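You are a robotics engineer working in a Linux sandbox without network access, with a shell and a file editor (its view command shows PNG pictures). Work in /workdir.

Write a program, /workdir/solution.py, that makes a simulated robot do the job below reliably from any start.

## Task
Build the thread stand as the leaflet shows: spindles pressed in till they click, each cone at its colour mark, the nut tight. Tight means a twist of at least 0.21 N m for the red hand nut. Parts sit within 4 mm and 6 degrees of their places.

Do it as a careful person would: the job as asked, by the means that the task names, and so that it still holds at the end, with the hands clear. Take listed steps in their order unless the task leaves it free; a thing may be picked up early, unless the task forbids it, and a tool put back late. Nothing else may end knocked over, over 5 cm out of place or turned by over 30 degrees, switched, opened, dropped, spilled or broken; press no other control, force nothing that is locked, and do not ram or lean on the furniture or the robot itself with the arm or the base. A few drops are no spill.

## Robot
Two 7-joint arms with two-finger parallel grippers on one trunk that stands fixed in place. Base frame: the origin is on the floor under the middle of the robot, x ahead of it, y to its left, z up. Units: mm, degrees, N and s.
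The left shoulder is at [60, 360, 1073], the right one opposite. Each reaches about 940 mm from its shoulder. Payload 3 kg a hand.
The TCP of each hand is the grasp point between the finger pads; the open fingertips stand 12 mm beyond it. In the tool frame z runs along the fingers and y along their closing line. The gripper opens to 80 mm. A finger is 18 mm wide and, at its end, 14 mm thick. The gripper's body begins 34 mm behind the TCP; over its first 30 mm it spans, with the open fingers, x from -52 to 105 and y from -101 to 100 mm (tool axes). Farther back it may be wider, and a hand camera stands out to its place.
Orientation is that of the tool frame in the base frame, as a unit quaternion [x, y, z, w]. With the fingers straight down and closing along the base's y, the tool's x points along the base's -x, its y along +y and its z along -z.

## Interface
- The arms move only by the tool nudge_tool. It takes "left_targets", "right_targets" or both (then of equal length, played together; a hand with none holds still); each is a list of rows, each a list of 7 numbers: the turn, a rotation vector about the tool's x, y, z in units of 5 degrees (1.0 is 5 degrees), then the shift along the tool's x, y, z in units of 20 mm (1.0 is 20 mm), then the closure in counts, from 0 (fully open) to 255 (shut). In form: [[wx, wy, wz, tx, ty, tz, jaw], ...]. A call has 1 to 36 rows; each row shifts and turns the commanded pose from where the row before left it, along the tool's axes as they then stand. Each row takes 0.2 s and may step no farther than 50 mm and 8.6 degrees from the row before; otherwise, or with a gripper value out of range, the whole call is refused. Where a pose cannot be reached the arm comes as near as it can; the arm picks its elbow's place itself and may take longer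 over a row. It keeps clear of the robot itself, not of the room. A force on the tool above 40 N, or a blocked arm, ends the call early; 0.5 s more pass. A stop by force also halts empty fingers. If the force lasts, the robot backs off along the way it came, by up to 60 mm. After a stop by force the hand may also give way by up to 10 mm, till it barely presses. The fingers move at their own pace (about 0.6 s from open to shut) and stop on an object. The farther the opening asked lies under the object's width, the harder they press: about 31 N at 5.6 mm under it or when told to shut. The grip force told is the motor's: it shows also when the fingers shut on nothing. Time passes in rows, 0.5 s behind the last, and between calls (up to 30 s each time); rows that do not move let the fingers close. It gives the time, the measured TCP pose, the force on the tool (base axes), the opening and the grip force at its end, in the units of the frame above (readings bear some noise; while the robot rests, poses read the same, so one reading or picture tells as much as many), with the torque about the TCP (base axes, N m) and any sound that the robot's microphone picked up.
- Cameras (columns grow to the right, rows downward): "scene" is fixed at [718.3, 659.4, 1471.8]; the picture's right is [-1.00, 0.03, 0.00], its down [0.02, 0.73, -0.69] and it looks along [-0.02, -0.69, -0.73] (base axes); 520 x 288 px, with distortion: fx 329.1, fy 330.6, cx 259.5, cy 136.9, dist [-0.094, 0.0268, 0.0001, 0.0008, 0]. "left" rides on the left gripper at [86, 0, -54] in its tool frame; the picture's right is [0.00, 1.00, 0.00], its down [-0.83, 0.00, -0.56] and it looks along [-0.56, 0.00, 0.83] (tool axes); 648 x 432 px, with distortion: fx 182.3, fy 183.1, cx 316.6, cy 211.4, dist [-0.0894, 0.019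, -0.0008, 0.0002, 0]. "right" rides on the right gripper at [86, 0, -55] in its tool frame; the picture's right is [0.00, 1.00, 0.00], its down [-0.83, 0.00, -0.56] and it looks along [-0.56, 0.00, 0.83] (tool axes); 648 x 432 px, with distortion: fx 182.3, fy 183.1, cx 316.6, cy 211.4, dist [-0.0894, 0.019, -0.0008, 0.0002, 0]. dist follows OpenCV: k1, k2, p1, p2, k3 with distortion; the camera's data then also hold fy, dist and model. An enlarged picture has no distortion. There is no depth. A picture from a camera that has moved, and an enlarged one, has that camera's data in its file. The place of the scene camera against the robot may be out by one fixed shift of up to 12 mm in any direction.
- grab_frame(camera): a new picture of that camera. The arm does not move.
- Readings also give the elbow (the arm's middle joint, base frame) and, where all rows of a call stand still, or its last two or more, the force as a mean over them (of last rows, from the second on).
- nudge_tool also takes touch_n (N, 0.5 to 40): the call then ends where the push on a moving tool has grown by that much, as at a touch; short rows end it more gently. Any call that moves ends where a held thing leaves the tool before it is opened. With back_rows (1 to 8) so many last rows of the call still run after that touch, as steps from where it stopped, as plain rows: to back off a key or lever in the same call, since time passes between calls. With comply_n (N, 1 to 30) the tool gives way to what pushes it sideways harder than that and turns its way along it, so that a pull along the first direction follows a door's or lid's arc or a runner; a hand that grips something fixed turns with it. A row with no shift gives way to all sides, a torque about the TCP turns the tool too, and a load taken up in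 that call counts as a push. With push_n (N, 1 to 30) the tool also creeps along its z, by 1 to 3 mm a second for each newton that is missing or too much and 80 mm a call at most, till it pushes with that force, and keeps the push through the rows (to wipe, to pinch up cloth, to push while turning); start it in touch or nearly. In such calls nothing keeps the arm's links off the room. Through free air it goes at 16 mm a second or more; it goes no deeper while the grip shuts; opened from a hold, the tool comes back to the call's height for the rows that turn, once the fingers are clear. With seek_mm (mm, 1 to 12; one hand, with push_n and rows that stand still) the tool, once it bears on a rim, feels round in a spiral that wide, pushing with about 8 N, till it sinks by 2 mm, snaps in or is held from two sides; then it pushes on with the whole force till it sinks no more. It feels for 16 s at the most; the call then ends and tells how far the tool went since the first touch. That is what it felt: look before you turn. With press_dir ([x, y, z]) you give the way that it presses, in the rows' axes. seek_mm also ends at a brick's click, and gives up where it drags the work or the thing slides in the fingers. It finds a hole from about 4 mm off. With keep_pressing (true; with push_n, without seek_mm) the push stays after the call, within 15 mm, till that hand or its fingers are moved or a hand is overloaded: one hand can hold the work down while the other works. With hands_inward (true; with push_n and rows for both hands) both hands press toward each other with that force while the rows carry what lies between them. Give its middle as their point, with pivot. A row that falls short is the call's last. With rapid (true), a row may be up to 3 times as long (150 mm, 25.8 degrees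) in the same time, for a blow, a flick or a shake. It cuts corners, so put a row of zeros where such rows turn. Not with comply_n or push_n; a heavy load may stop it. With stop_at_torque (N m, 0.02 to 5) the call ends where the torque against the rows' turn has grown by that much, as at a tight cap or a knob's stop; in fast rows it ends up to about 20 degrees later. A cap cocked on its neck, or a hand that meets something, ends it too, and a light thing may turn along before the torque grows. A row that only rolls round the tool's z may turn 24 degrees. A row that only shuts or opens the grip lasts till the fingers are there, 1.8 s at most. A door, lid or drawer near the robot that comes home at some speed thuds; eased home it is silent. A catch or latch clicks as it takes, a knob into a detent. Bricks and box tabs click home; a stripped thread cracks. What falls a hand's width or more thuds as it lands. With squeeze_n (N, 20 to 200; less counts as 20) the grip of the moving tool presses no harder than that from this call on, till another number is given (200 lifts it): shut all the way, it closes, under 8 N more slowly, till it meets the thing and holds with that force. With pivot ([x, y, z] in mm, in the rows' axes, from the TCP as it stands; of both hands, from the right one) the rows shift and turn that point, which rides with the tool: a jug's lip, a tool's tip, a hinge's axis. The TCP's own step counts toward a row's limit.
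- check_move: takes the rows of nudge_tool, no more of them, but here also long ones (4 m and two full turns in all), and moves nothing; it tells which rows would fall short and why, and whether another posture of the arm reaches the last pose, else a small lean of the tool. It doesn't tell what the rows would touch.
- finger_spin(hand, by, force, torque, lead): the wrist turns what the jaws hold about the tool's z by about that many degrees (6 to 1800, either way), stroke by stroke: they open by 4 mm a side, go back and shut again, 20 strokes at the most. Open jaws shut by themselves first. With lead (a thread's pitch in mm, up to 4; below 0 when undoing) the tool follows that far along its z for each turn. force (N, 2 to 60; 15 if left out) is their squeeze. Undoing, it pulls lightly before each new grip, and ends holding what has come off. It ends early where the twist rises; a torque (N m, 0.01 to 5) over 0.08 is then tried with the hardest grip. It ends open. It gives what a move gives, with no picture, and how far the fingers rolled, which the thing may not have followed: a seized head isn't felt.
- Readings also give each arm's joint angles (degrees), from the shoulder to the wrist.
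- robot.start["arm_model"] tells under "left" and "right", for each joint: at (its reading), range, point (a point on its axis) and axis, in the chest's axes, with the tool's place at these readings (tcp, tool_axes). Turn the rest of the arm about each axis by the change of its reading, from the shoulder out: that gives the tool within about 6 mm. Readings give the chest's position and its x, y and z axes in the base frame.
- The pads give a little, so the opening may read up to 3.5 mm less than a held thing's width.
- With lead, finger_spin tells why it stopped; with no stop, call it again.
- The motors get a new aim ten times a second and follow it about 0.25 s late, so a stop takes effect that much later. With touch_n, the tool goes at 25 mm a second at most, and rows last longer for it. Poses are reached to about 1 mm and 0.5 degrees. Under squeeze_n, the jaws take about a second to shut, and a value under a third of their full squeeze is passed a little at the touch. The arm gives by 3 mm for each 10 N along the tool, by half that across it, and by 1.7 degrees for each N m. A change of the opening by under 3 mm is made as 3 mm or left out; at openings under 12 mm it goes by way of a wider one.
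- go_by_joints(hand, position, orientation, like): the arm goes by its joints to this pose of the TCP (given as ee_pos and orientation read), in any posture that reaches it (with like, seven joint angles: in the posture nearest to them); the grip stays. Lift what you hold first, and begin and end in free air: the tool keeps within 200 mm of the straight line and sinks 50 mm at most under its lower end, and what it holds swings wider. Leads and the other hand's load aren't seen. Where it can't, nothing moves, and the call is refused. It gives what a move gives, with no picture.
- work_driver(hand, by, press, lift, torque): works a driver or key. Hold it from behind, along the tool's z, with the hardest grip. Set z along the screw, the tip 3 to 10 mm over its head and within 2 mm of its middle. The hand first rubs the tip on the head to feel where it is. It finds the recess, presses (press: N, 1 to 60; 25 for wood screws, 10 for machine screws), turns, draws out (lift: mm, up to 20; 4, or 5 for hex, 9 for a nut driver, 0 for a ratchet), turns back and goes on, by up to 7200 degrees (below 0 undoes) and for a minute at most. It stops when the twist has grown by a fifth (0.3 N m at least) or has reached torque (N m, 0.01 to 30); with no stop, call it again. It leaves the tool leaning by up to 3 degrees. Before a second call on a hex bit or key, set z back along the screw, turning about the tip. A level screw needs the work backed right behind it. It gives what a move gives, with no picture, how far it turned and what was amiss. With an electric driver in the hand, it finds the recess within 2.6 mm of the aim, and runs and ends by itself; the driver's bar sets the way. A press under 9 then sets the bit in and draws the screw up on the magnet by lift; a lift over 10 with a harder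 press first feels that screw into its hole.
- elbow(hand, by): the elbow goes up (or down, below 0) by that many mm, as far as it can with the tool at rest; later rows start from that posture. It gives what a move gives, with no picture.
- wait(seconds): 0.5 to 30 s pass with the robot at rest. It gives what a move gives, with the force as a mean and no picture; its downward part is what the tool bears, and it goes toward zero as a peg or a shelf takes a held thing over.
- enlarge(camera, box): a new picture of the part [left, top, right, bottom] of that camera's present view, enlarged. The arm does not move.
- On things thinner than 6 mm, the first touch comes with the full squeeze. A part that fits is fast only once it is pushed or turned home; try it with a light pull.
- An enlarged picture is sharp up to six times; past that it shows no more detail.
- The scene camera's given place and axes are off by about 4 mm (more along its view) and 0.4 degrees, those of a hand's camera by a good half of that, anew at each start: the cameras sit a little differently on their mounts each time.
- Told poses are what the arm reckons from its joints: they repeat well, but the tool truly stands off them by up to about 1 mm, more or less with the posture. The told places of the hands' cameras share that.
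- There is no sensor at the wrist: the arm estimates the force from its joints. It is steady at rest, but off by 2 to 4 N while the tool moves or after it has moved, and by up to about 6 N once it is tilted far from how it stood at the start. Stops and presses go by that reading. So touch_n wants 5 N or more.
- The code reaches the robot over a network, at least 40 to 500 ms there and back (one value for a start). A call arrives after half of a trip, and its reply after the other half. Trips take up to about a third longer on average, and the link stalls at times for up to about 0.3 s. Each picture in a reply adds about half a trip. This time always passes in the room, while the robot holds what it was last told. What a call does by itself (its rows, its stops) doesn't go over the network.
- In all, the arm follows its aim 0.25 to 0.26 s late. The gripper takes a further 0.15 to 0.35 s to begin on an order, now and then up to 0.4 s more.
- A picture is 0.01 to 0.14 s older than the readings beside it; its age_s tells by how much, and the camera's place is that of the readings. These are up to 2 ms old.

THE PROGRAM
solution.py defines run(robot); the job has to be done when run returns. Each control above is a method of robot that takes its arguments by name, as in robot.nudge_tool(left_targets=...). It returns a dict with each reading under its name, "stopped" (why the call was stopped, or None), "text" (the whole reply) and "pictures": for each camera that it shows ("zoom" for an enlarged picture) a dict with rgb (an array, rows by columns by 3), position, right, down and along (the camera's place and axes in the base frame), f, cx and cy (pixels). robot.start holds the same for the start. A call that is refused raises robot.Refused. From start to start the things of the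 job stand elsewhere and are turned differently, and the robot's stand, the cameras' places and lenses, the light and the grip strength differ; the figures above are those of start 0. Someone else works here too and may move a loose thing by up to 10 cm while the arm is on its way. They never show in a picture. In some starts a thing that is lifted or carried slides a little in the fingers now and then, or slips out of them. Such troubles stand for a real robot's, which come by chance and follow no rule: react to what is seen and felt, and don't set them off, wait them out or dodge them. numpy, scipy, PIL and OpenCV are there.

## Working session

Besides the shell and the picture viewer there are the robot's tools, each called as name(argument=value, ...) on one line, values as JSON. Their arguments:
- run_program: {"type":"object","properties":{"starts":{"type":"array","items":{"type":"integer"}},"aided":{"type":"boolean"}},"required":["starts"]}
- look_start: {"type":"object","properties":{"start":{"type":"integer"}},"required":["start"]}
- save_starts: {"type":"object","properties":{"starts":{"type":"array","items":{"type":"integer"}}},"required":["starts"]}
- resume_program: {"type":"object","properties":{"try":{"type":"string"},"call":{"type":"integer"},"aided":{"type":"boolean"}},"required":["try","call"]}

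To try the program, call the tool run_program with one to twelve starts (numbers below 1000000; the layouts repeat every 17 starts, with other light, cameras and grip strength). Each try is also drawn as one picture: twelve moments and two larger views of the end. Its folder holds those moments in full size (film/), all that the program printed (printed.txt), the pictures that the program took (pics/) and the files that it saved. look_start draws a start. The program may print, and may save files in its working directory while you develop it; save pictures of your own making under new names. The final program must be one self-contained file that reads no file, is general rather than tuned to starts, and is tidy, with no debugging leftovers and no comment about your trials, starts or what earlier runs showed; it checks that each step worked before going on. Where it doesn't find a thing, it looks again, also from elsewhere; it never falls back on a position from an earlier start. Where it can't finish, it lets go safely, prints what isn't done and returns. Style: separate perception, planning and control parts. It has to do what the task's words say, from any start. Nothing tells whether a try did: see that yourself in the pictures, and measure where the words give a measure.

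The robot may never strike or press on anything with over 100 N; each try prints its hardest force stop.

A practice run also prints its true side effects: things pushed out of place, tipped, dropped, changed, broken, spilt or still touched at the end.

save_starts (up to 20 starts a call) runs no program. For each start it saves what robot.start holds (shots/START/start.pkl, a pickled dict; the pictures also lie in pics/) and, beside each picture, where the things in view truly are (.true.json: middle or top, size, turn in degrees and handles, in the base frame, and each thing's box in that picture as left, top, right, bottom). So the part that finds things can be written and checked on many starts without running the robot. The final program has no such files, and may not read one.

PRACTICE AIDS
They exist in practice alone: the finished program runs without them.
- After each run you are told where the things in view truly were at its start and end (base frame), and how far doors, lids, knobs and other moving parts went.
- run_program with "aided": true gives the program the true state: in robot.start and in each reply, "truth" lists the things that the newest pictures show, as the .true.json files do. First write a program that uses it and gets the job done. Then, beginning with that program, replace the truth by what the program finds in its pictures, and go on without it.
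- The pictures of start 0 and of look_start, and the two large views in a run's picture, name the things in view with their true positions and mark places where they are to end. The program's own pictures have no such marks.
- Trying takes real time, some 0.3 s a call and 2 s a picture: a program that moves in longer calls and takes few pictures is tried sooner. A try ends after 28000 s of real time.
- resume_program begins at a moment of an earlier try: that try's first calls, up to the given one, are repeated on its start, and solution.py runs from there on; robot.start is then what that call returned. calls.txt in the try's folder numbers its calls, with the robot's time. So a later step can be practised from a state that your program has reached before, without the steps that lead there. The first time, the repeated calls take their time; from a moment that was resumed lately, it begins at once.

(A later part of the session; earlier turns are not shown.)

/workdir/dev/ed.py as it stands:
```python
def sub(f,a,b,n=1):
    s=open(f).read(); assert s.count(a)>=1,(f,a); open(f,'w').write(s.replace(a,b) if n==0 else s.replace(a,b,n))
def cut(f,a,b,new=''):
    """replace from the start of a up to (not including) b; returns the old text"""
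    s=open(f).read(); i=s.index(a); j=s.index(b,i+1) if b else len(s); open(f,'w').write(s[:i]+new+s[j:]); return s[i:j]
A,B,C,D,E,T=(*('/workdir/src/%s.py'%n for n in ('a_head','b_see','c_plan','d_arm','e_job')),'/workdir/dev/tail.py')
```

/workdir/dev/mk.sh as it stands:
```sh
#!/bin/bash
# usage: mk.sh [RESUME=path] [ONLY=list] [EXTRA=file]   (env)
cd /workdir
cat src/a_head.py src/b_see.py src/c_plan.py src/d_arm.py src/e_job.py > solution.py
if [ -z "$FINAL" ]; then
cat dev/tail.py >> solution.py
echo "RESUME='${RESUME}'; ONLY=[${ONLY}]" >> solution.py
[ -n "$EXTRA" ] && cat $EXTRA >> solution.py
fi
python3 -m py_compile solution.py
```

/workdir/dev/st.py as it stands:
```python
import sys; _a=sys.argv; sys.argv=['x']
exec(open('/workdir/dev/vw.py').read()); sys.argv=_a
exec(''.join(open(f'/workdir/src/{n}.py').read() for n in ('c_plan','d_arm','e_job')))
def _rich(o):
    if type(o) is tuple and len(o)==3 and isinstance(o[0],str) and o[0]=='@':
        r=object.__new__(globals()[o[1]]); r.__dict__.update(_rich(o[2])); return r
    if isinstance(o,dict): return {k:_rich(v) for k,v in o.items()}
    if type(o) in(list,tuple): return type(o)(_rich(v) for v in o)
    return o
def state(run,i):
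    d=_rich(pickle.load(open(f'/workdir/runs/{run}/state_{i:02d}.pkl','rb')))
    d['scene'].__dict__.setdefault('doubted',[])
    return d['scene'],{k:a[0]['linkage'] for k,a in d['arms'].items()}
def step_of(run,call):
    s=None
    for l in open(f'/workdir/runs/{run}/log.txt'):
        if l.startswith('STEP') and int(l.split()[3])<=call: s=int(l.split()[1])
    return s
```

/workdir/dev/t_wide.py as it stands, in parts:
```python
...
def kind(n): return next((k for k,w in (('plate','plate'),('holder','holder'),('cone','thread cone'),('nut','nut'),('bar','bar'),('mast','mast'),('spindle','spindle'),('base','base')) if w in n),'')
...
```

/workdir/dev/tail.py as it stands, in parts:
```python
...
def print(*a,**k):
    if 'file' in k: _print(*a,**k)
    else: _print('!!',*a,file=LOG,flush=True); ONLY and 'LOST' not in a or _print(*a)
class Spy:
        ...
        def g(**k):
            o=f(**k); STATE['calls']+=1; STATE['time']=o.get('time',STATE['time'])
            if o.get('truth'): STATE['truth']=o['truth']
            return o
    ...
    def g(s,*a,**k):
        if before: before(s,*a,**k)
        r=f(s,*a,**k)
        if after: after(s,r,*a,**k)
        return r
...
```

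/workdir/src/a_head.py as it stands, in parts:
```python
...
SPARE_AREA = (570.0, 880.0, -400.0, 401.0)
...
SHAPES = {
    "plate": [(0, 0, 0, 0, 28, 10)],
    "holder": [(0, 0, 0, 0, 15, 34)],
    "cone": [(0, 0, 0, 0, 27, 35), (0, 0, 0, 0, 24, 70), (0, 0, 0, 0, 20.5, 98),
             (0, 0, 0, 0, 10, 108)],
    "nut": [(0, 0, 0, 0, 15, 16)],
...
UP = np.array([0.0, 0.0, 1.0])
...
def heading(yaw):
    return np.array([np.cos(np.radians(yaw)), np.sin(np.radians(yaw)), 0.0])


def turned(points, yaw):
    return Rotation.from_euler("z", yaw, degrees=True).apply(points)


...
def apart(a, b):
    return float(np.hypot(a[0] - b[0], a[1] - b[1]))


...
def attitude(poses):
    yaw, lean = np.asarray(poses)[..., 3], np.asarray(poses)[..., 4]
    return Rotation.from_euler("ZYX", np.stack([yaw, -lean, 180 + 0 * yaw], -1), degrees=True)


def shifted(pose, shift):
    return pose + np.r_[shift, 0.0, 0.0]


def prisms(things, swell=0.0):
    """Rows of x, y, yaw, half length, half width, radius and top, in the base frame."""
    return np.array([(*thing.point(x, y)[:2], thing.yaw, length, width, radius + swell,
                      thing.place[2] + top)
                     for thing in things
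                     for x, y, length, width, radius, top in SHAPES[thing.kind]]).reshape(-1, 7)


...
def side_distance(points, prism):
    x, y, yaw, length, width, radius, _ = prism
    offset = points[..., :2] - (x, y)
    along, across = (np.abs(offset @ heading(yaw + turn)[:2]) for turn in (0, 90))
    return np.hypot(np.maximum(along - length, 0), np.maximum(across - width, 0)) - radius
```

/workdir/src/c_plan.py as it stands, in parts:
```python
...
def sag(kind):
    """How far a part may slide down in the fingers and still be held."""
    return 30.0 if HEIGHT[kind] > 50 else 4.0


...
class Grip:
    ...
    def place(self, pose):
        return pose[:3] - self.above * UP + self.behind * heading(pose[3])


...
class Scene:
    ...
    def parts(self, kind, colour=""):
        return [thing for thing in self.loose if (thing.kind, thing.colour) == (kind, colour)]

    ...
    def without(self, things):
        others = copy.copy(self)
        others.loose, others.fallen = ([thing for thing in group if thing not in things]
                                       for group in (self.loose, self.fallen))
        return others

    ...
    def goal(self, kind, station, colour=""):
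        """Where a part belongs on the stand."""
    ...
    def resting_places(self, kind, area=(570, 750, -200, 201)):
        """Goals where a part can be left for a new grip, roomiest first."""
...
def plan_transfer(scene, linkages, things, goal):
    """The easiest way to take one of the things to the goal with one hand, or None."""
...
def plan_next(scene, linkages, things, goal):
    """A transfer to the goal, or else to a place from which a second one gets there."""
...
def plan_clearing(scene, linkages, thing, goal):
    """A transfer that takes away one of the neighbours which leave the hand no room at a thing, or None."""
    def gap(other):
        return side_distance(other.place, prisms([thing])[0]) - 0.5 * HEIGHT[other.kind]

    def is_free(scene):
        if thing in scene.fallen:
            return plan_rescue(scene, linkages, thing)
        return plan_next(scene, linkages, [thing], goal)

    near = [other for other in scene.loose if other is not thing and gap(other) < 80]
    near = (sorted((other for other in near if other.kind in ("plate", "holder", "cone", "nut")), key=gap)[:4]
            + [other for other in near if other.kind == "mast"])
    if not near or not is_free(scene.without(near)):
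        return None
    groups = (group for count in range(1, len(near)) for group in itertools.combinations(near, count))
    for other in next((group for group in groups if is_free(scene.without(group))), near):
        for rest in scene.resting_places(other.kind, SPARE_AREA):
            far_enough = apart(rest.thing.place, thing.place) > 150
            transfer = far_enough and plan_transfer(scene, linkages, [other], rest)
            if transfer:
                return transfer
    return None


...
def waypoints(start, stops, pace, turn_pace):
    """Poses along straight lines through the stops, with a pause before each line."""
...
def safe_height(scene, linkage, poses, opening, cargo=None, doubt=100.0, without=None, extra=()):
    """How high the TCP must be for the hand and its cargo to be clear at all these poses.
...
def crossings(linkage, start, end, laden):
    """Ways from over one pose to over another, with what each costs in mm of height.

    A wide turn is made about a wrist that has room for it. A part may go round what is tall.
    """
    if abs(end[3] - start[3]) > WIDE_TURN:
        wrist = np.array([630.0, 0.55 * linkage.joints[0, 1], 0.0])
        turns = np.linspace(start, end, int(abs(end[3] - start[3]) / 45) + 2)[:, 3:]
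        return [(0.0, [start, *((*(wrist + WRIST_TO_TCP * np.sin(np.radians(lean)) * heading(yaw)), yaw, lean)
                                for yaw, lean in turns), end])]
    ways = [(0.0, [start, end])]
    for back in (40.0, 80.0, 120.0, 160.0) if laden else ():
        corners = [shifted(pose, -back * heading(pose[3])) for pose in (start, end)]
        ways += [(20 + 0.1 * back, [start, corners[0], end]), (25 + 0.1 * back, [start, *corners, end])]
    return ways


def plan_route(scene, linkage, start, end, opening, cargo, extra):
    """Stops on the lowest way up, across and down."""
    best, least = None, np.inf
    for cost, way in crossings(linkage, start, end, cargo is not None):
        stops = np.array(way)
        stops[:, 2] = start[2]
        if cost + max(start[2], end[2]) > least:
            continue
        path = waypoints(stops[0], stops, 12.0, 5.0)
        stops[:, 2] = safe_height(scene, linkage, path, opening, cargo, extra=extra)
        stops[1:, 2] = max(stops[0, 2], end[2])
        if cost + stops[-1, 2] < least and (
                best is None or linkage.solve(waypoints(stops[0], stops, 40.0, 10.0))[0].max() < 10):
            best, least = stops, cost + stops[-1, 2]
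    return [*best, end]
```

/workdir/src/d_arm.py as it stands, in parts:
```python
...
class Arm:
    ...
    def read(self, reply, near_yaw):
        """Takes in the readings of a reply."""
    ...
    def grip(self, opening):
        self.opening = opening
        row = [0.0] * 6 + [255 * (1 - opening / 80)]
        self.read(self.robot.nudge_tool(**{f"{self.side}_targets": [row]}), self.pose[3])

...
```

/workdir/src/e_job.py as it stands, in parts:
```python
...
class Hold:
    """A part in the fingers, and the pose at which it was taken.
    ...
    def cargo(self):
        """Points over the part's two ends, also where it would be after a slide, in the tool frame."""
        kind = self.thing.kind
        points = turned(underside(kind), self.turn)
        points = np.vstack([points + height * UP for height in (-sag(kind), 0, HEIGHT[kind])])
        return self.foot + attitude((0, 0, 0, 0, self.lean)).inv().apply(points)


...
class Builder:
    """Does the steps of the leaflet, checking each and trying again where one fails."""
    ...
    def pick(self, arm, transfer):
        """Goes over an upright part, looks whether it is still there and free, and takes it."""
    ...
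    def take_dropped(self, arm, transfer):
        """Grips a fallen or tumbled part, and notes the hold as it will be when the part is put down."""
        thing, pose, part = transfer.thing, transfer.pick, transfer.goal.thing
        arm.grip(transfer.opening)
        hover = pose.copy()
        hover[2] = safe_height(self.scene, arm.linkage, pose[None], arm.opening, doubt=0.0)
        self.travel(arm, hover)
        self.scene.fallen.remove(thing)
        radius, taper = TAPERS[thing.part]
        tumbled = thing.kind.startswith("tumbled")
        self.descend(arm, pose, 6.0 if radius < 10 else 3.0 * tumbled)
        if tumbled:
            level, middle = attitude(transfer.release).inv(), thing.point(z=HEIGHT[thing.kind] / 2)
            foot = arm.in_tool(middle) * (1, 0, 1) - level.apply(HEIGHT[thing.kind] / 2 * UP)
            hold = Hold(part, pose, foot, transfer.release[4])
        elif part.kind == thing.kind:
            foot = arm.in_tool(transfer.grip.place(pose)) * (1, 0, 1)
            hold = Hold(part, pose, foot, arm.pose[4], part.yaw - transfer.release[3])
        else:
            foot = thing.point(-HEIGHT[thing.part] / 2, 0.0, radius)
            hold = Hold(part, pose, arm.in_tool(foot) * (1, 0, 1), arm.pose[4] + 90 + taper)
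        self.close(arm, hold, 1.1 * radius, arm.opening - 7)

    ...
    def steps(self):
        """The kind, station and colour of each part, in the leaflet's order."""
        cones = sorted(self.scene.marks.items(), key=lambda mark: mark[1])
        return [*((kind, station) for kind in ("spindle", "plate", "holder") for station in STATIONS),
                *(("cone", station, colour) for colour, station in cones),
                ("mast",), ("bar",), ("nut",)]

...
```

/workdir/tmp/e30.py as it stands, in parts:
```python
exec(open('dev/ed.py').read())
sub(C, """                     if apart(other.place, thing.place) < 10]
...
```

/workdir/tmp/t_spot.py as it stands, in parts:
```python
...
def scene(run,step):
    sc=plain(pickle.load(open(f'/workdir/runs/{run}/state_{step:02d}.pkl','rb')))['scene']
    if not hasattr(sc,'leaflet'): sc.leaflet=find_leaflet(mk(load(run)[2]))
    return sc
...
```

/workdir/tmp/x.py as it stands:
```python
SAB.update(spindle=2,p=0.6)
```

```bash
cd /workdir && cp -r src tmp/src_036 && cat > tmp/e31.py <<'EOF'
exec(open('dev/ed.py').read())
sub(E, """        hover = pose.copy()
        hover[2] = safe_height(self.scene, arm.linkage, pose[None], arm.opening, doubt=0.0)
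""", """        hover = shifted(pose, 20 * UP)
        hover[2] = safe_height(self.scene, arm.linkage, hover[None], arm.opening, doubt=0.0)
""")
sub(C, """    for other in next((group for group in groups if is_free(scene.without(group))), near):
        for rest in scene.resting_places(other.kind, SPARE_AREA):
            far_enough = apart(rest.thing.place, thing.place) > 150
            transfer = far_enough and plan_transfer(scene, linkages, [other], rest)
            if transfer:
                return transfer
""", """    group = next((group for group in groups if is_free(scene.without(group))), near)
    for other in group:
        for rest in scene.resting_places(other.kind, SPARE_AREA):
            far_enough = apart(rest.thing.place, thing.place) > 150
            transfer = far_enough and plan_transfer(scene, linkages, [other], rest)
            cleared = scene.without(group)
            cleared.loose.append(rest.thing)
            if transfer and is_free(cleared):
                return transfer
""")
sub(C, """        ways += [(20 + 0.1 * back, [start, corners[0], end]), (25 + 0.1 * back, [start, *corners, end])]
""", """        ways += [(15 + 5 * len(via) + 0.1 * back, [start, *via, end])
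                 for via in (corners[:1], corners[1:], corners)]
""")
sub(C, """    \"\"\"Stops on the lowest way up, across and down.\"\"\"
""", """    \"\"\"Stops on the lowest way up, across and down. A part is carried over the stand no more than need be.\"\"\"
""")
sub(C, """        if cost + max(start[2], end[2]) > least:
            continue
        path = waypoints(stops[0], stops, 12.0, 5.0)
""", """        path = waypoints(stops[0], stops, 12.0, 5.0)
        if cargo is not None:
            over_stand = side_distance(path[1:], prisms([scene.base])[0]) < 30
            cost += 0.5 * np.linalg.norm(np.diff(path[:, :2], axis=0), axis=1) @ over_stand
        if cost + max(start[2], end[2]) > least:
            continue
""")
EOF
python3 tmp/e31.py; awk 'length>110' src/*.py
cat > tmp/q4.py <<'EOF'
exec(open('/workdir/dev/st.py').read())
import time
np.set_printoptions(precision=0,suppress=True,linewidth=200)
class B: pass
for run in sys.argv[1:]:
  for i in range(19):
    sc,L=state(run,i); b=B(); b.scene=sc
    step=Builder.steps(b)[i]; g=sc.goal(*(step+(0.0,))[:3]) if len(step)<3 and len(step)==1 else sc.goal(*step)
    t=plan_next(sc,L,sc.parts(g.thing.kind,g.thing.colour),g)
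    if not t: print(step,'none'); continue
    lk=L[t.grip.side]; kind=g.thing.kind
    hold=Hold(t.thing,t.pick,attitude(t.pick).inv().apply(t.thing.place-t.pick[:3]),t.pick[4],t.thing.yaw-t.pick[3])
    sc=sc.without([t.thing]); goal=t.goal; yaw=t.release[3]
    aside = (-28, 28 * np.sign(heading(yaw)[1])) if kind == "bar" else (-SHAPES[kind][0][4] - 22, 0)
    pose=hold.pose(np.r_[goal.thing.place[:2],goal.mouth+12+sag(kind)]+turned((*aside,0),yaw)*bool(goal.guide),yaw)
    pose[2]=safe_height(sc,lk,pose[None],30,hold.cargo(),0.0)
    start=shifted(t.pick,(45 if t.thing.place[2]>741 else 10)*UP)
    t0=time.time(); r=plan_route(sc,lk,start,pose,30,hold.cargo(),())
    print(kind[:5],t.grip.side[0],' '.join(str(x[:3]) for x in r),'%.1f'%(time.time()-t0))
EOF
python3 tmp/q4.py $(ls runs | grep 033 | head -2)
```

```text
spind r [ 815. -414.  962.] [ 695. -403.  962.] [690.  53. 962.] [789. 122. 962.] [789. 122. 890.] 0.7
spind r [ 821. -369.  892.] [ 701. -369.  892.] [683.  -8. 892.] [787.  52. 892.] [787.  52. 890.] 0.4
spind r [ 827. -326.  901.] [ 677. -101.  901.] [786. -50. 901.] [786. -50. 890.] 0.2
spind r [ 833. -282.  968.] [ 793. -285.  968.] [ 785. -120.  968.] [ 785. -120.  890.] 0.5
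plate l [ 627. -216.  887.] [684. 171. 888.] [761. 150. 888.] [761. 150. 888.] 0.3
plate r [ 731. -223.  835.] [ 656. -250.  888.] [703. -10. 888.] [769.  36. 888.] [769.  36. 888.] 0.3
plate r [ 719. -304.  826.] [ 697. -104.  888.] [767. -64. 888.] [767. -64. 888.] 0.1
plate r [ 635. -296.  887.] [ 763. -128.  888.] [ 763. -128.  888.] 0.1
holde l [710.  58. 890.] [775. 147. 898.] [775. 147. 898.] 0.0
holde l [660. 134. 832.] [776.  78. 898.] [776.  78. 898.] 0.0
holde r [661. 133. 890.] [774. -39. 898.] [774. -39. 898.] 0.0
holde r [ 681. -119.  824.] [ 776. -123.  898.] [ 776. -123.  898.] 0.0
cone r [684. 206. 984.] [ 689. -155.  986.] [ 765. -128.  986.] [ 765. -128.  986.] 0.3
cone l [832. 332. 978.] [712. 332. 986.] [664.  46. 986.] [768. -14. 986.] [768. -14. 986.] 0.2
cone l [816. 243. 978.] [738. 257. 986.] [689. 109. 986.] [765.  82. 986.] [765.  82. 986.] 0.1
cone l [ 604.  300. 1007.] [ 773.  106. 1007.] [ 773.  106. 1007.] 0.1
mast r [ 840. -236.  994.] [ 721. -219.  994.] [669.  13. 994.] [789.  13. 994.] [789.  13. 994.] 0.4
bar l [598.  -5. 980.] [ 783.   41. 1002.] [ 783.   41. 1002.] 0.1
nut l [691. 287. 991.] [ 704.   63. 1002.] [ 776.   29. 1002.] [ 776.   29. 1002.] 0.3
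spind r [ 861. -379.  966.] [ 701. -379.  966.] [645.  27. 966.] [778. 115. 966.] [778. 115. 902.] 0.8
spind r [ 852. -334.  945.] [ 730. -232.  945.] [635. -31. 945.] [775.  45. 945.] [775.  45. 902.] 0.5
spind r [ 844. -290.  892.] [ 766. -311.  892.] [772. -57. 892.] [772. -57. 890.] 0.3
spind r [ 835. -246.  974.] [ 762. -280.  974.] [ 768. -113.  974.] [ 768. -113.  890.] 0.4
plate l [ 578. -177.  887.] [675. 167. 888.] [752. 144. 888.] [752. 144. 888.] 0.1
plate r [ 656. -211.  885.] [705.  60. 888.] [745.  59. 888.] [745.  59. 888.] 0.1
plate r [ 715. -305.  827.] [ 681. -109.  888.] [751. -70. 888.] [751. -70. 888.] 0.1
plate r [ 623. -345.  887.] [ 746. -134.  888.] [ 746. -134.  888.] 0.1
holde l [695.  -5. 890.] [689. 163. 898.] [765. 140. 898.] [765. 140. 898.] 0.2
holde l [610. 103. 832.] [762.  56. 898.] [762.  56. 898.] 0.0
holde l [682.  74. 839.] [765. -27. 898.] [765. -27. 898.] 0.0
holde r [621. -65. 824.] [ 758. -124.  898.] [ 758. -124.  898.] 0.0
('cone', -124.0, 'yellow') none
cone l [767. 370. 978.] [652.  42. 986.] [755. -21. 986.] [755. -21. 986.] 0.3
cone l [799. 247. 978.] [720. 261. 986.] [679. 105. 986.] [753.  76. 986.] [753.  76. 986.] 0.1
cone l [ 610.  307. 1006.] [ 763.   99. 1006.] [ 763.   99. 1006.] 0.0
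mast r [ 827. -202.  994.] [ 709. -225.  994.] [656.  10. 994.] [776.   6. 994.] [776.   6. 994.] 0.2
bar r [558.  13. 981.] [ 769.  -21. 1002.] [ 769.  -21. 1002.] 0.1
nut l [686. 138. 990.] [ 764.   23. 1002.] [ 764.   23. 1002.] 0.1
```

```bash
cd /workdir && ONLY=0,1,2,3 EXTRA=tmp/x.py dev/mk.sh
```

```text
(no output)
```

run_program(starts=[65,66,57,53,51,59,55,50,49,47], aided=true)

```text
start 65: the program ran to its end; ended at 505 s after 218 calls; force stops 0; side effects: none; picture: runs/037_start65/film.png
truly, at the start (base frame, mm): stand base middle [793.0, 6.0, 762.0], turned -102.0 degrees; black cone plate middle [650.0, -215.0, 745.0], turned -82.0 degrees; cone holder middle [622.0, 119.0, 757.0], turned -107.0 degrees; red thread cone middle [581.0, 308.0, 794.0], turned -101.0 degrees; black cone plate middle [634.0, -303.0, 745.0], turned -99.0 degrees; cone holder middle [632.0, 52.0, 757.0], turned -82.0 degrees; white thread cone middle [791.0, 246.0, 794.0], turned -113.0 degrees; black cone plate middle [730.0, -210.0, 745.0], turned -90.0 degrees; cone holder middle [672.0, -34.0, 757.0], turned -85.0 degrees; blue thread cone middle [701.0, 354.0, 794.0], turned -90.0 degrees; black cone plate middle [731.0, -339.0, 745.0], turned -86.0 degrees; cone holder middle [660.0, -90.0, 757.0], turned -72.0 degrees; yellow thread cone middle [705.0, 223.0, 794.0], turned -78.0 degrees; square mast middle [893.0, -218.0, 851.0], turned -112.0 degrees; thread guide bar middle [565.0, -35.0, 746.0], turned -92.0 degrees; spindle middle [876.0, -260.0, 795.0], turned -112.0 degrees
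truly, at the end (base frame, mm): stand base middle [793.0, 6.0, 762.0], turned -102.0 degrees; black cone plate middle [650.0, -215.0, 745.0], turned -82.0 degrees; cone holder middle [622.0, 119.0, 757.0], turned -107.0 degrees; red thread cone middle [581.0, 308.0, 794.0], turned -101.0 degrees; black cone plate middle [634.0, -303.0, 745.0], turned -99.0 degrees; cone holder middle [632.0, 52.0, 757.0], turned -82.0 degrees; white thread cone middle [791.0, 246.0, 794.0], turned -113.0 degrees; black cone plate middle [730.0, -210.0, 745.0], turned -90.0 degrees; cone holder middle [672.0, -34.0, 757.0], turned -85.0 degrees; blue thread cone middle [701.0, 354.0, 794.0], turned -90.0 degrees; black cone plate middle [731.0, -339.0, 745.0], turned -86.0 degrees; cone holder middle [660.0, -90.0, 757.0], turned -72.0 degrees; yellow thread cone middle [705.0, 223.0, 794.0], turned -78.0 degrees; square mast middle [893.0, -218.0, 851.0], turned -112.0 degrees; thread guide bar middle [565.0, -35.0, 746.0], turned -92.0 degrees; spindle middle [775.0, -117.0, 806.0], turned -100.0 degrees

start 66: the program ran to its end; ended at 476 s after 229 calls; force stops 0; side effects: none; picture: runs/037_start66/film.png
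truly, at the start (base frame, mm): stand base middle [761.0, 22.0, 762.0], turned -92.0 degrees; black cone plate middle [577.0, -202.0, 745.0], turned -106.0 degrees; cone holder middle [661.0, 128.0, 757.0], turned -100.0 degrees; red thread cone middle [617.0, 332.0, 794.0], turned -68.0 degrees; black cone plate middle [633.0, -306.0, 745.0], turned -115.0 degrees; cone holder middle [662.0, 54.0, 757.0], turned -91.0 degrees; white thread cone middle [796.0, 241.0, 794.0], turned -89.0 degrees; black cone plate middle [698.0, -217.0, 745.0], turned -111.0 degrees; cone holder middle [664.0, -50.0, 757.0], turned -112.0 degrees; blue thread cone middle [781.0, 327.0, 794.0], turned -125.0 degrees; black cone plate middle [738.0, -315.0, 745.0], turned -90.0 degrees; cone holder middle [650.0, -123.0, 757.0], turned -71.0 degrees; yellow thread cone middle [698.0, 227.0, 794.0], turned -88.0 degrees; square mast middle [850.0, -242.0, 851.0], turned -100.0 degrees; thread guide bar middle [562.0, 65.0, 746.0], turned -96.0 degrees; spindle middle [842.0, -286.0, 795.0], turned -100.0 degrees
truly, at the end (base frame, mm): stand base middle [761.0, 22.0, 762.0], turned -92.0 degrees; black cone plate middle [577.0, -202.0, 745.0], turned -106.0 degrees; cone holder middle [661.0, 128.0, 757.0], turned -100.0 degrees; red thread cone middle [617.0, 332.0, 794.0], turned -68.0 degrees; black cone plate middle [633.0, -306.0, 745.0], turned -115.0 degrees; cone holder middle [662.0, 54.0, 757.0], turned -91.0 degrees; white thread cone middle [796.0, 241.0, 794.0], turned -89.0 degrees; black cone plate middle [698.0, -217.0, 745.0], turned -111.0 degrees; cone holder middle [668.0, -44.0, 757.0], turned -117.0 degrees; blue thread cone middle [781.0, 327.0, 794.0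], turned -125.0 degrees; black cone plate middle [738.0, -315.0, 745.0], turned -90.0 degrees; cone holder middle [648.0, -123.0, 757.0], turned -71.0 degrees; yellow thread cone middle [698.0, 227.0, 794.0], turned -88.0 degrees; square mast middle [850.0, -242.0, 851.0], turned -100.0 degrees; thread guide bar middle [562.0, 65.0, 746.0], turned -96.0 degrees; spindle middle [765.0, -102.0, 806.0], turned -87.0 degrees

start 57: the program ran to its end; ended at 588 s after 267 calls; force stops 0; side effects: none; picture: runs/037_start57/film.png
truly, at the start (base frame, mm): stand base middle [800.0, 20.0, 762.0], turned -93.0 degrees; black cone plate middle [607.0, -184.0, 745.0], turned -79.0 degrees; cone holder middle [575.0, 20.0, 757.0], turned -83.0 degrees; red thread cone middle [672.0, 364.0, 794.0], turned -62.0 degrees; black cone plate middle [598.0, -296.0, 745.0], turned -81.0 degrees; cone holder middle [680.0, 64.0, 757.0], turned -74.0 degrees; white thread cone middle [836.0, 250.0, 794.0], turned -61.0 degrees; black cone plate middle [730.0, -216.0, 745.0], turned -115.0 degrees; cone holder middle [669.0, -36.0, 757.0], turned -91.0 degrees; blue thread cone middle [791.0, 355.0, 794.0], turned -74.0 degrees; black cone plate middle [765.0, -331.0, 745.0], turned -121.0 degrees; cone holder middle [671.0, -99.0, 757.0], turned -90.0 degrees; yellow thread cone middle [727.0, 263.0, 794.0], turned -106.0 degrees; square mast middle [854.0, -234.0, 851.0], turned -89.0 degrees; thread guide bar middle [621.0, 8.0, 746.0], turned -90.0 degrees; spindle middle [855.0, -279.0, 795.0], turned -89.0 degrees
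truly, at the end (base frame, mm): stand base middle [800.0, 20.0, 762.0], turned -93.0 degrees; black cone plate middle [607.0, -184.0, 745.0], turned -79.0 degrees; cone holder middle [575.0, 20.0, 757.0], turned -83.0 degrees; red thread cone middle [672.0, 364.0, 794.0], turned -62.0 degrees; black cone plate middle [598.0, -296.0, 745.0], turned -81.0 degrees; cone holder middle [680.0, 64.0, 757.0], turned -74.0 degrees; white thread cone middle [836.0, 250.0, 794.0], turned -61.0 degrees; black cone plate middle [730.0, -216.0, 745.0], turned -115.0 degrees; cone holder middle [669.0, -36.0, 757.0], turned -91.0 degrees; blue thread cone middle [791.0, 355.0, 794.0], turned -74.0 degrees; black cone plate middle [765.0, -331.0, 745.0], turned -121.0 degrees; cone holder middle [671.0, -99.0, 757.0], turned -90.0 degrees; yellow thread cone middle [727.0, 263.0, 794.0], turned -106.0 degrees; square mast middle [854.0, -234.0, 851.0], turned -89.0 degrees; thread guide bar middle [621.0, 8.0, 746.0], turned -90.0 degrees; spindle middle [802.0, -105.0, 806.0], turned -116.0 degrees

start 53: the program ran to its end; ended at 954 s after 429 calls; force stops 0; side effects: none; picture: runs/037_start53/film.png
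truly, at the start (base frame, mm): stand base middle [777.0, 11.0, 762.0], turned -84.0 degrees; black cone plate middle [576.0, -209.0, 745.0], turned -101.0 degrees; cone holder middle [666.0, 103.0, 757.0], turned -100.0 degrees; red thread cone middle [603.0, 319.0, 794.0], turned -85.0 degrees; black cone plate middle [617.0, -327.0, 745.0], turned -99.0 degrees; cone holder middle [635.0, 45.0, 757.0], turned -87.0 degrees; white thread cone middle [791.0, 232.0, 794.0], turned -103.0 degrees; black cone plate middle [732.0, -203.0, 745.0], turned -94.0 degrees; cone holder middle [652.0, -40.0, 757.0], turned -65.0 degrees; blue thread cone middle [716.0, 315.0, 794.0], turned -104.0 degrees; black cone plate middle [750.0, -298.0, 745.0], turned -72.0 degrees; cone holder middle [638.0, -103.0, 757.0], turned -80.0 degrees; yellow thread cone middle [694.0, 225.0, 794.0], turned -92.0 degrees; square mast middle [875.0, -238.0, 851.0], turned -99.0 degrees; thread guide bar middle [574.0, 8.0, 746.0], turned -95.0 degrees; spindle middle [868.0, -283.0, 795.0], turned -99.0 degrees
truly, at the end (base frame, mm): stand base middle [777.0, 11.0, 762.0], turned -84.0 degrees; black cone plate middle [576.0, -209.0, 745.0], turned -101.0 degrees; cone holder middle [666.0, 103.0, 757.0], turned -100.0 degrees; red thread cone middle [603.0, 319.0, 794.0], turned -85.0 degrees; black cone plate middle [617.0, -327.0, 745.0], turned -99.0 degrees; cone holder middle [635.0, 45.0, 757.0], turned -87.0 degrees; white thread cone middle [791.0, 232.0, 794.0], turned -103.0 degrees; black cone plate middle [732.0, -203.0, 745.0], turned -94.0 degrees; cone holder middle [652.0, -40.0, 757.0], turned -65.0 degrees; blue thread cone middle [716.0, 315.0, 794.0], turned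 -104.0 degrees; black cone plate middle [750.0, -298.0, 745.0], turned -72.0 degrees; cone holder middle [638.0, -103.0, 757.0], turned -80.0 degrees; yellow thread cone middle [694.0, 225.0, 794.0], turned -92.0 degrees; square mast middle [875.0, -238.0, 851.0], turned -99.0 degrees; thread guide bar middle [574.0, 8.0, 746.0], turned -95.0 degrees; spindle middle [799.0, -111.0, 806.0], turned -92.0 degrees

start 51: the program ran to its end; ended at 741 s after 294 calls; force stops 0; side effects: none; picture: runs/037_start51/film.png
truly, at the start (base frame, mm): stand base middle [803.0, 13.0, 762.0], turned -90.0 degrees; black cone plate middle [626.0, -218.0, 745.0], turned -85.0 degrees; cone holder middle [660.0, 133.0, 757.0], turned -86.0 degrees; red thread cone middle [603.0, 299.0, 794.0], turned -64.0 degrees; black cone plate middle [636.0, -297.0, 745.0], turned -88.0 degrees; cone holder middle [709.0, 57.0, 757.0], turned -94.0 degrees; white thread cone middle [817.0, 243.0, 794.0], turned -86.0 degrees; black cone plate middle [732.0, -222.0, 745.0], turned -82.0 degrees; cone holder middle [663.0, -51.0, 757.0], turned -113.0 degrees; blue thread cone middle [832.0, 333.0, 794.0], turned -119.0 degrees; black cone plate middle [720.0, -304.0, 745.0], turned -96.0 degrees; cone holder middle [681.0, -120.0, 757.0], turned -111.0 degrees; yellow thread cone middle [684.0, 206.0, 794.0], turned -89.0 degrees; square mast middle [839.0, -237.0, 851.0], turned -98.0 degrees; thread guide bar middle [599.0, -5.0, 746.0], turned -97.0 degrees; spindle middle [833.0, -281.0, 795.0], turned -98.0 degrees
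truly, at the end (base frame, mm): stand base middle [803.0, 13.0, 762.0], turned -90.0 degrees; black cone plate middle [626.0, -218.0, 745.0], turned -85.0 degrees; cone holder middle [659.0, 132.0, 757.0], turned -85.0 degrees; red thread cone middle [603.0, 299.0, 794.0], turned -64.0 degrees; black cone plate middle [636.0, -297.0, 745.0], turned -88.0 degrees; cone holder middle [709.0, 57.0, 757.0], turned -94.0 degrees; white thread cone middle [817.0, 243.0, 794.0], turned -86.0 degrees; black cone plate middle [732.0, -222.0, 745.0], turned -82.0 degrees; cone holder middle [663.0, -51.0, 757.0], turned -113.0 degrees; blue thread cone middle [832.0, 333.0, 794.0], turned -119.0 degrees; black cone plate middle [719.0, -303.0, 745.0], turned -96.0 degrees; cone holder middle [681.0, -120.0, 757.0], turned -111.0 degrees; yellow thread cone middle [684.0, 206.0, 794.0], turned -89.0 degrees; square mast middle [839.0, -237.0, 851.0], turned -98.0 degrees; thread guide bar middle [599.0, -5.0, 746.0], turned -97.0 degrees; spindle middle [833.0, -281.0, 795.0], turned -98.0 degrees
LOST the hand was stopped on its way

start 59: the program ran to its end; ended at 534 s after 221 calls; force stops 0; side effects: none; picture: runs/037_start59/film.png
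truly, at the start (base frame, mm): stand base middle [811.0, 9.0, 762.0], turned -80.0 degrees; black cone plate middle [606.0, -190.0, 745.0], turned -90.0 degrees; cone holder middle [628.0, 90.0, 757.0], turned -61.0 degrees; red thread cone middle [581.0, 308.0, 794.0], turned -101.0 degrees; black cone plate middle [620.0, -304.0, 745.0], turned -83.0 degrees; cone holder middle [686.0, 48.0, 757.0], turned -78.0 degrees; white thread cone middle [839.0, 234.0, 794.0], turned -91.0 degrees; black cone plate middle [685.0, -219.0, 745.0], turned -97.0 degrees; cone holder middle [642.0, -40.0, 757.0], turned -94.0 degrees; blue thread cone middle [881.0, 316.0, 794.0], turned -78.0 degrees; black cone plate middle [736.0, -343.0, 745.0], turned -80.0 degrees; cone holder middle [623.0, -125.0, 757.0], turned -100.0 degrees; yellow thread cone middle [720.0, 243.0, 794.0], turned -79.0 degrees; square mast middle [834.0, -221.0, 851.0], turned -92.0 degrees; thread guide bar middle [563.0, -5.0, 746.0], turned -84.0 degrees; spindle middle [832.0, -266.0, 795.0], turned -92.0 degrees
truly, at the end (base frame, mm): stand base middle [811.0, 9.0, 762.0], turned -80.0 degrees; black cone plate middle [606.0, -190.0, 745.0], turned -90.0 degrees; cone holder middle [628.0, 90.0, 757.0], turned -61.0 degrees; red thread cone middle [581.0, 308.0, 794.0], turned -101.0 degrees; black cone plate middle [620.0, -304.0, 745.0], turned -83.0 degrees; cone holder middle [686.0, 48.0, 757.0], turned -78.0 degrees; white thread cone middle [839.0, 234.0, 794.0], turned -91.0 degrees; black cone plate middle [685.0, -219.0, 745.0], turned -97.0 degrees; cone holder middle [642.0, -40.0, 757.0], turned -94.0 degrees; blue thread cone middle [881.0, 316.0, 794.0], turned -78.0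 degrees; black cone plate middle [736.0, -343.0, 745.0], turned -80.0 degrees; cone holder middle [623.0, -125.0, 757.0], turned -100.0 degrees; yellow thread cone middle [720.0, 243.0, 794.0], turned -79.0 degrees; square mast middle [834.0, -221.0, 851.0], turned -92.0 degrees; thread guide bar middle [563.0, -5.0, 746.0], turned -84.0 degrees; spindle middle [841.0, -111.0, 806.0], turned -131.0 degrees

start 55: the program ran to its end; ended at 558 s after 271 calls; force stops 0; side effects: none; picture: runs/037_start55/film.png
truly, at the start (base frame, mm): stand base middle [816.0, 12.0, 762.0], turned -101.0 degrees; black cone plate middle [647.0, -214.0, 745.0], turned -83.0 degrees; cone holder middle [653.0, 155.0, 757.0], turned -119.0 degrees; red thread cone middle [615.0, 288.0, 794.0], turned -127.0 degrees; black cone plate middle [561.0, -273.0, 745.0], turned -100.0 degrees; cone holder middle [652.0, 91.0, 757.0], turned -92.0 degrees; white thread cone middle [896.0, 255.0, 794.0], turned -89.0 degrees; black cone plate middle [729.0, -223.0, 745.0], turned -97.0 degrees; cone holder middle [636.0, -4.0, 757.0], turned -63.0 degrees; blue thread cone middle [807.0, 349.0, 794.0], turned -96.0 degrees; black cone plate middle [725.0, -339.0, 745.0], turned -73.0 degrees; cone holder middle [623.0, -97.0, 757.0], turned -110.0 degrees; yellow thread cone middle [732.0, 264.0, 794.0], turned -70.0 degrees; square mast middle [811.0, -208.0, 851.0], turned -74.0 degrees; thread guide bar middle [563.0, -70.0, 746.0], turned -89.0 degrees; spindle middle [824.0, -252.0, 795.0], turned -74.0 degrees
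truly, at the end (base frame, mm): stand base middle [816.0, 12.0, 762.0], turned -101.0 degrees; black cone plate middle [647.0, -214.0, 745.0], turned -83.0 degrees; cone holder middle [653.0, 155.0, 757.0], turned -119.0 degrees; red thread cone middle [615.0, 288.0, 794.0], turned -127.0 degrees; black cone plate middle [561.0, -273.0, 745.0], turned -100.0 degrees; cone holder middle [652.0, 91.0, 757.0], turned -92.0 degrees; white thread cone middle [896.0, 255.0, 794.0], turned -89.0 degrees; black cone plate middle [729.0, -223.0, 745.0], turned -97.0 degrees; cone holder middle [636.0, -4.0, 757.0], turned -63.0 degrees; blue thread cone middle [807.0, 349.0, 794.0], turned -96.0 degrees; black cone plate middle [725.0, -339.0, 745.0], turned -73.0 degrees; cone holder middle [623.0, -97.0, 757.0], turned -110.0 degrees; yellow thread cone middle [732.0, 264.0, 794.0], turned -70.0 degrees; square mast middle [812.0, -208.0, 851.0], turned -72.0 degrees; thread guide bar middle [563.0, -70.0, 746.0], turned -89.0 degrees; spindle middle [801.0, -111.0, 806.0], turned -116.0 degrees

start 50: the program ran to its end; ended at 583 s after 256 calls; force stops 0; side effects: none; picture: runs/037_start50/film.png
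truly, at the start (base frame, mm): stand base middle [760.0, 21.0, 762.0], turned -92.0 degrees; black cone plate middle [641.0, -209.0, 745.0], turned -80.0 degrees; cone holder middle [602.0, -2.0, 757.0], turned -74.0 degrees; red thread cone middle [686.0, 323.0, 794.0], turned -97.0 degrees; black cone plate middle [575.0, -311.0, 745.0], turned -107.0 degrees; cone holder middle [642.0, 92.0, 757.0], turned -92.0 degrees; white thread cone middle [794.0, 256.0, 794.0], turned -97.0 degrees; black cone plate middle [736.0, -201.0, 745.0], turned -90.0 degrees; cone holder middle [657.0, -16.0, 757.0], turned -87.0 degrees; blue thread cone middle [816.0, 363.0, 794.0], turned -101.0 degrees; black cone plate middle [728.0, -300.0, 745.0], turned -82.0 degrees; cone holder middle [618.0, -93.0, 757.0], turned -66.0 degrees; yellow thread cone middle [721.0, 237.0, 794.0], turned -92.0 degrees; square mast middle [842.0, -226.0, 851.0], turned -84.0 degrees; thread guide bar middle [551.0, -28.0, 746.0], turned -90.0 degrees; spindle middle [847.0, -270.0, 795.0], turned -84.0 degrees
truly, at the end (base frame, mm): stand base middle [760.0, 21.0, 762.0], turned -92.0 degrees; black cone plate middle [641.0, -209.0, 745.0], turned -80.0 degrees; cone holder middle [602.0, -2.0, 757.0], turned -74.0 degrees; red thread cone middle [686.0, 323.0, 794.0], turned -97.0 degrees; black cone plate middle [575.0, -311.0, 745.0], turned -107.0 degrees; cone holder middle [642.0, 92.0, 757.0], turned -92.0 degrees; white thread cone middle [794.0, 256.0, 794.0], turned -97.0 degrees; black cone plate middle [736.0, -201.0, 745.0], turned -90.0 degrees; cone holder middle [651.0, -17.0, 757.0], turned -83.0 degrees; blue thread cone middle [816.0, 363.0, 794.0], turned -101.0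 degrees; black cone plate middle [728.0, -300.0, 745.0], turned -82.0 degrees; cone holder middle [618.0, -93.0, 757.0], turned -66.0 degrees; yellow thread cone middle [721.0, 237.0, 794.0], turned -92.0 degrees; square mast middle [842.0, -226.0, 851.0], turned -84.0 degrees; thread guide bar middle [551.0, -28.0, 746.0], turned -90.0 degrees; spindle middle [763.0, -103.0, 806.0], turned -112.0 degrees

start 49: the program ran to its end; ended at 962 s after 392 calls; force stops 0; side effects: none; picture: runs/037_start49/film.png
truly, at the start (base frame, mm): stand base middle [761.0, 22.0, 762.0], turned -92.0 degrees; black cone plate middle [577.0, -202.0, 745.0], turned -106.0 degrees; cone holder middle [661.0, 128.0, 757.0], turned -100.0 degrees; red thread cone middle [617.0, 332.0, 794.0], turned -68.0 degrees; black cone plate middle [633.0, -306.0, 745.0], turned -115.0 degrees; cone holder middle [662.0, 54.0, 757.0], turned -91.0 degrees; white thread cone middle [796.0, 241.0, 794.0], turned -89.0 degrees; black cone plate middle [698.0, -217.0, 745.0], turned -111.0 degrees; cone holder middle [664.0, -50.0, 757.0], turned -112.0 degrees; blue thread cone middle [781.0, 327.0, 794.0], turned -125.0 degrees; black cone plate middle [738.0, -315.0, 745.0], turned -90.0 degrees; cone holder middle [650.0, -123.0, 757.0], turned -71.0 degrees; yellow thread cone middle [698.0, 227.0, 794.0], turned -88.0 degrees; square mast middle [850.0, -242.0, 851.0], turned -100.0 degrees; thread guide bar middle [562.0, 65.0, 746.0], turned -96.0 degrees; spindle middle [842.0, -286.0, 795.0], turned -100.0 degrees
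truly, at the end (base frame, mm): stand base middle [761.0, 22.0, 762.0], turned -92.0 degrees; black cone plate middle [577.0, -202.0, 745.0], turned -106.0 degrees; cone holder middle [871.0, 399.0, 757.0], turned -121.0 degrees; red thread cone middle [617.0, 332.0, 794.0], turned -68.0 degrees; black cone plate middle [633.0, -306.0, 745.0], turned -115.0 degrees; cone holder middle [662.0, 51.0, 757.0], turned -91.0 degrees; white thread cone middle [796.0, 241.0, 794.0], turned -89.0 degrees; black cone plate middle [698.0, -217.0, 745.0], turned -111.0 degrees; cone holder middle [664.0, -50.0, 757.0], turned -112.0 degrees; blue thread cone middle [781.0, 327.0, 794.0], turned -125.0 degrees; black cone plate middle [738.0, -315.0, 745.0], turned -90.0 degrees; cone holder middle [650.0, -123.0, 757.0], turned -71.0 degrees; yellow thread cone middle [698.0, 227.0, 794.0], turned -88.0 degrees; square mast middle [850.0, -242.0, 851.0], turned -100.0 degrees; thread guide bar middle [562.0, 65.0, 746.0], turned -96.0 degrees; spindle middle [768.0, -30.0, 806.0], turned -82.0 degrees

start 47: the program ran to its end; ended at 503 s after 238 calls; force stops 0; side effects: none; picture: runs/037_start47/film.png
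truly, at the start (base frame, mm): stand base middle [785.0, 22.0, 762.0], turned -83.0 degrees; black cone plate middle [597.0, -220.0, 745.0], turned -69.0 degrees; cone holder middle [665.0, 100.0, 757.0], turned -120.0 degrees; red thread cone middle [624.0, 354.0, 794.0], turned -78.0 degrees; black cone plate middle [608.0, -333.0, 745.0], turned -98.0 degrees; cone holder middle [657.0, 21.0, 757.0], turned -86.0 degrees; white thread cone middle [836.0, 232.0, 794.0], turned -87.0 degrees; black cone plate middle [702.0, -195.0, 745.0], turned -84.0 degrees; cone holder middle [650.0, -32.0, 757.0], turned -88.0 degrees; blue thread cone middle [830.0, 329.0, 794.0], turned -79.0 degrees; black cone plate middle [703.0, -318.0, 745.0], turned -65.0 degrees; cone holder middle [636.0, -120.0, 757.0], turned -109.0 degrees; yellow thread cone middle [725.0, 247.0, 794.0], turned -69.0 degrees; square mast middle [827.0, -224.0, 851.0], turned -78.0 degrees; thread guide bar middle [571.0, -28.0, 746.0], turned -84.0 degrees; spindle middle [836.0, -268.0, 795.0], turned -78.0 degrees
truly, at the end (base frame, mm): stand base middle [785.0, 22.0, 762.0], turned -83.0 degrees; black cone plate middle [597.0, -220.0, 745.0], turned -69.0 degrees; cone holder middle [665.0, 100.0, 757.0], turned -120.0 degrees; red thread cone middle [624.0, 354.0, 794.0], turned -78.0 degrees; black cone plate middle [608.0, -333.0, 745.0], turned -98.0 degrees; cone holder middle [660.0, 20.0, 757.0], turned -85.0 degrees; white thread cone middle [836.0, 232.0, 794.0], turned -87.0 degrees; black cone plate middle [702.0, -195.0, 745.0], turned -84.0 degrees; cone holder middle [650.0, -32.0, 757.0], turned -88.0 degrees; blue thread cone middle [830.0, 329.0, 794.0], turned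 -79.0 degrees; black cone plate middle [703.0, -318.0, 745.0], turned -65.0 degrees; cone holder middle [636.0, -120.0, 757.0], turned -109.0 degrees; yellow thread cone middle [725.0, 247.0, 794.0], turned -69.0 degrees; square mast middle [827.0, -224.0, 851.0], turned -78.0 degrees; thread guide bar middle [571.0, -28.0, 746.0], turned -84.0 degrees; spindle middle [808.0, -100.0, 806.0], turned -86.0 degrees
```

```bash
cd /workdir; grep -c "NOTE sabotage\|slipped out" runs/037_start*/log.txt; grep -h "!!" runs/037_start*/log.txt | sed 's/dropped [0-9]*/dropped/' | sort | uniq -c; grep -n "!!\|NOTE\|====\|PICK" runs/037_start51/log.txt | cut -c1-230 | head -60
```

```text
runs/037_start47/log.txt:2
runs/037_start49/log.txt:3
runs/037_start50/log.txt:2
runs/037_start51/log.txt:2
runs/037_start53/log.txt:3
runs/037_start55/log.txt:2
runs/037_start57/log.txt:2
runs/037_start59/log.txt:2
runs/037_start65/log.txt:2
runs/037_start66/log.txt:2
      1 !! LOST the hand was stopped on its way
     20 !! Trying again: dropped.
      1 !! Trying again: the fallen spindle slipped out of the fingers.
      1 !! Trying again: the fingers did not close on the spindle.
      3 !! Trying again: the hand was stopped on its way.
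      2 !! Trying again: the spindle does not go in.
      1 !! Trying again: the spindle is no longer where it was.
      1 !! Trying again: the spindle slipped out of the fingers.
22:==== ('spindle', 124.0)
23:PICK spindle [ 815.1 -414.3  745. ] Grip(side='right', lean=40, behind=0, above=76) [ 815.1 -414.3  821.    -5.    40. ] -> [809.8 137.9 839.   35.5  40. ]
33:NOTE sabotage [690.1  52.5 962.7  35.5  39.8] 0.0
34:!! Trying again: dropped 33.
45:NOTE standing 13 spindle [ 712.7 -253.2  740. ] 5 q 0.68
52:NOTE fallen 16 fallen spindle [ 700.1 -281.2  750. ] 76 0.0 q 0.72 True []
57:NOTE fallen 18 fallen spindle [ 700.  -281.4  750. ] 76 0.0 q 0.72 True []
58:NOTE take fallen spindle Grip(side='right', lean=66.0, behind=0, above=72.0) [ 705.4 -260.   766.  -284.2  -24. ] -> spindle [ 812.  -110.1  835.   -29.5   66. ] 24
129:!! Trying again: the spindle does not go in.
130:NOTE put back
140:NOTE standing 19 spindle [ 729.4 -207.3  750. ] -45 q 0.68
146:NOTE fallen 22 fallen spindle [ 701.3 -281.5  750. ] 76 0.0 q 0.73 True []
156:NOTE fallen 25 fallen spindle [ 701.5 -281.3  750. ] 76 0.0 q 0.71 True []
157:NOTE take fallen spindle Grip(side='right', lean=np.float64(0.0), behind=0.0, above=16.0) [ 701.5 -281.3  766.  -104.2    0. ] -> fallen spindle [ 600. -400.  756. -135.    0.] 42
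178:NOTE fallen 27 fallen spindle [ 600.6 -400.4  740. ] 45 0.0 q 0.57 True []
180:NOTE posture right [17.6, 4.5, -5.4, 116.9, -8.9, 34.3, -161.3] [0.2 0.4 0.4 0.1 0.2]
184:NOTE fallen 29 fallen spindle [ 600.5 -400.5  740. ] 45 0.0 q 0.56 True []
185:NOTE take fallen spindle Grip(side='right', lean=66.0, behind=0, above=72.0) [ 616.1 -385.   756.    44.8  -24. ] -> spindle [810.5  65.9 835.   -4.5  66. ] 24
207:PICK spindle [810.5  65.9 763. ] Grip(side='left', lean=25, behind=0, above=76) [810.5  65.9 839.  -19.5  25. ] -> [809.8 137.9 839.  -14.5  25. ]
217:NOTE sabotage [783.8 144.6 966.8 -14.5  25. ] 0.0
218:!! Trying again: dropped 214.
228:NOTE standing 35 spindle [703.2 143.4 740. ] -42 q 0.66
234:NOTE fallen 38 fallen spindle [702.7 107.9 740. ] -53 0.0 q 0.72 True []
239:NOTE fallen 40 fallen spindle [702.7 107.8 740. ] -53 0.0 q 0.72 True []
241:NOTE take fallen spindle Grip(side='right', lean=np.float64(0.0), behind=-0.0, above=16.0) [702.7 107.8 756.  -53.    0. ] -> fallen spindle [ 600. -400.  756.  -45.    0.] 42
244:!! Trying again: the hand was stopped on its way.
246:NOTE posture right [9.2, 4.5, 3.2, 116.8, -9.3, 34.6, -161.2] [-0.3 -0.2  0.1  0.  -0. ]
260:NOTE fallen 44 fallen spindle [702.8 108.1 740. ] -53 0.0 q 0.71 True []
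262:NOTE take fallen spindle Grip(side='right', lean=np.float64(0.0), behind=-0.0, above=16.0) [702.8 108.1 756.  -53.    0. ] -> fallen spindle [ 600. -400.  756.  -45.    0.] 42
265:!! Trying again: the hand was stopped on its way.
267:NOTE posture right [9.8, 4.5, 2.5, 116.8, -9.1, 34.6, -161.2] [ 0.1 -0.4  0.3 -0.1 -0. ]
281:NOTE fallen 48 fallen spindle [702.9 107.9 740. ] -53 0.0 q 0.72 True []
283:NOTE take fallen spindle Grip(side='right', lean=np.float64(0.0), behind=-0.0, above=16.0) [702.9 107.9 756.  -53.    0. ] -> fallen spindle [ 600. -400.  756.  -45.    0.] 42
286:!! Trying again: the hand was stopped on its way.
288:NOTE posture right [11.0, 4.6, 1.3, 116.8, -9.5, 34.5, -161.0] [ 0.5 -0.4  0.  -0.1  0.1]
302:NOTE fallen 52 fallen spindle [702.9 108.3 740. ] -53 0.0 q 0.71 True []
304:NOTE take fallen spindle Grip(side='right', lean=np.float64(0.0), behind=-0.0, above=16.0) [702.9 108.3 756.  -53.    0. ] -> fallen spindle [ 600. -400.  756.  -45.    0.] 42
307:!! LOST the hand was stopped on its way
309:NOTE posture right [10.4, 4.6, 2.0, 116.7, -9.6, 34.7, -161.0] [ 0.1  0.2 -0.4 -0.  -0. ]
```

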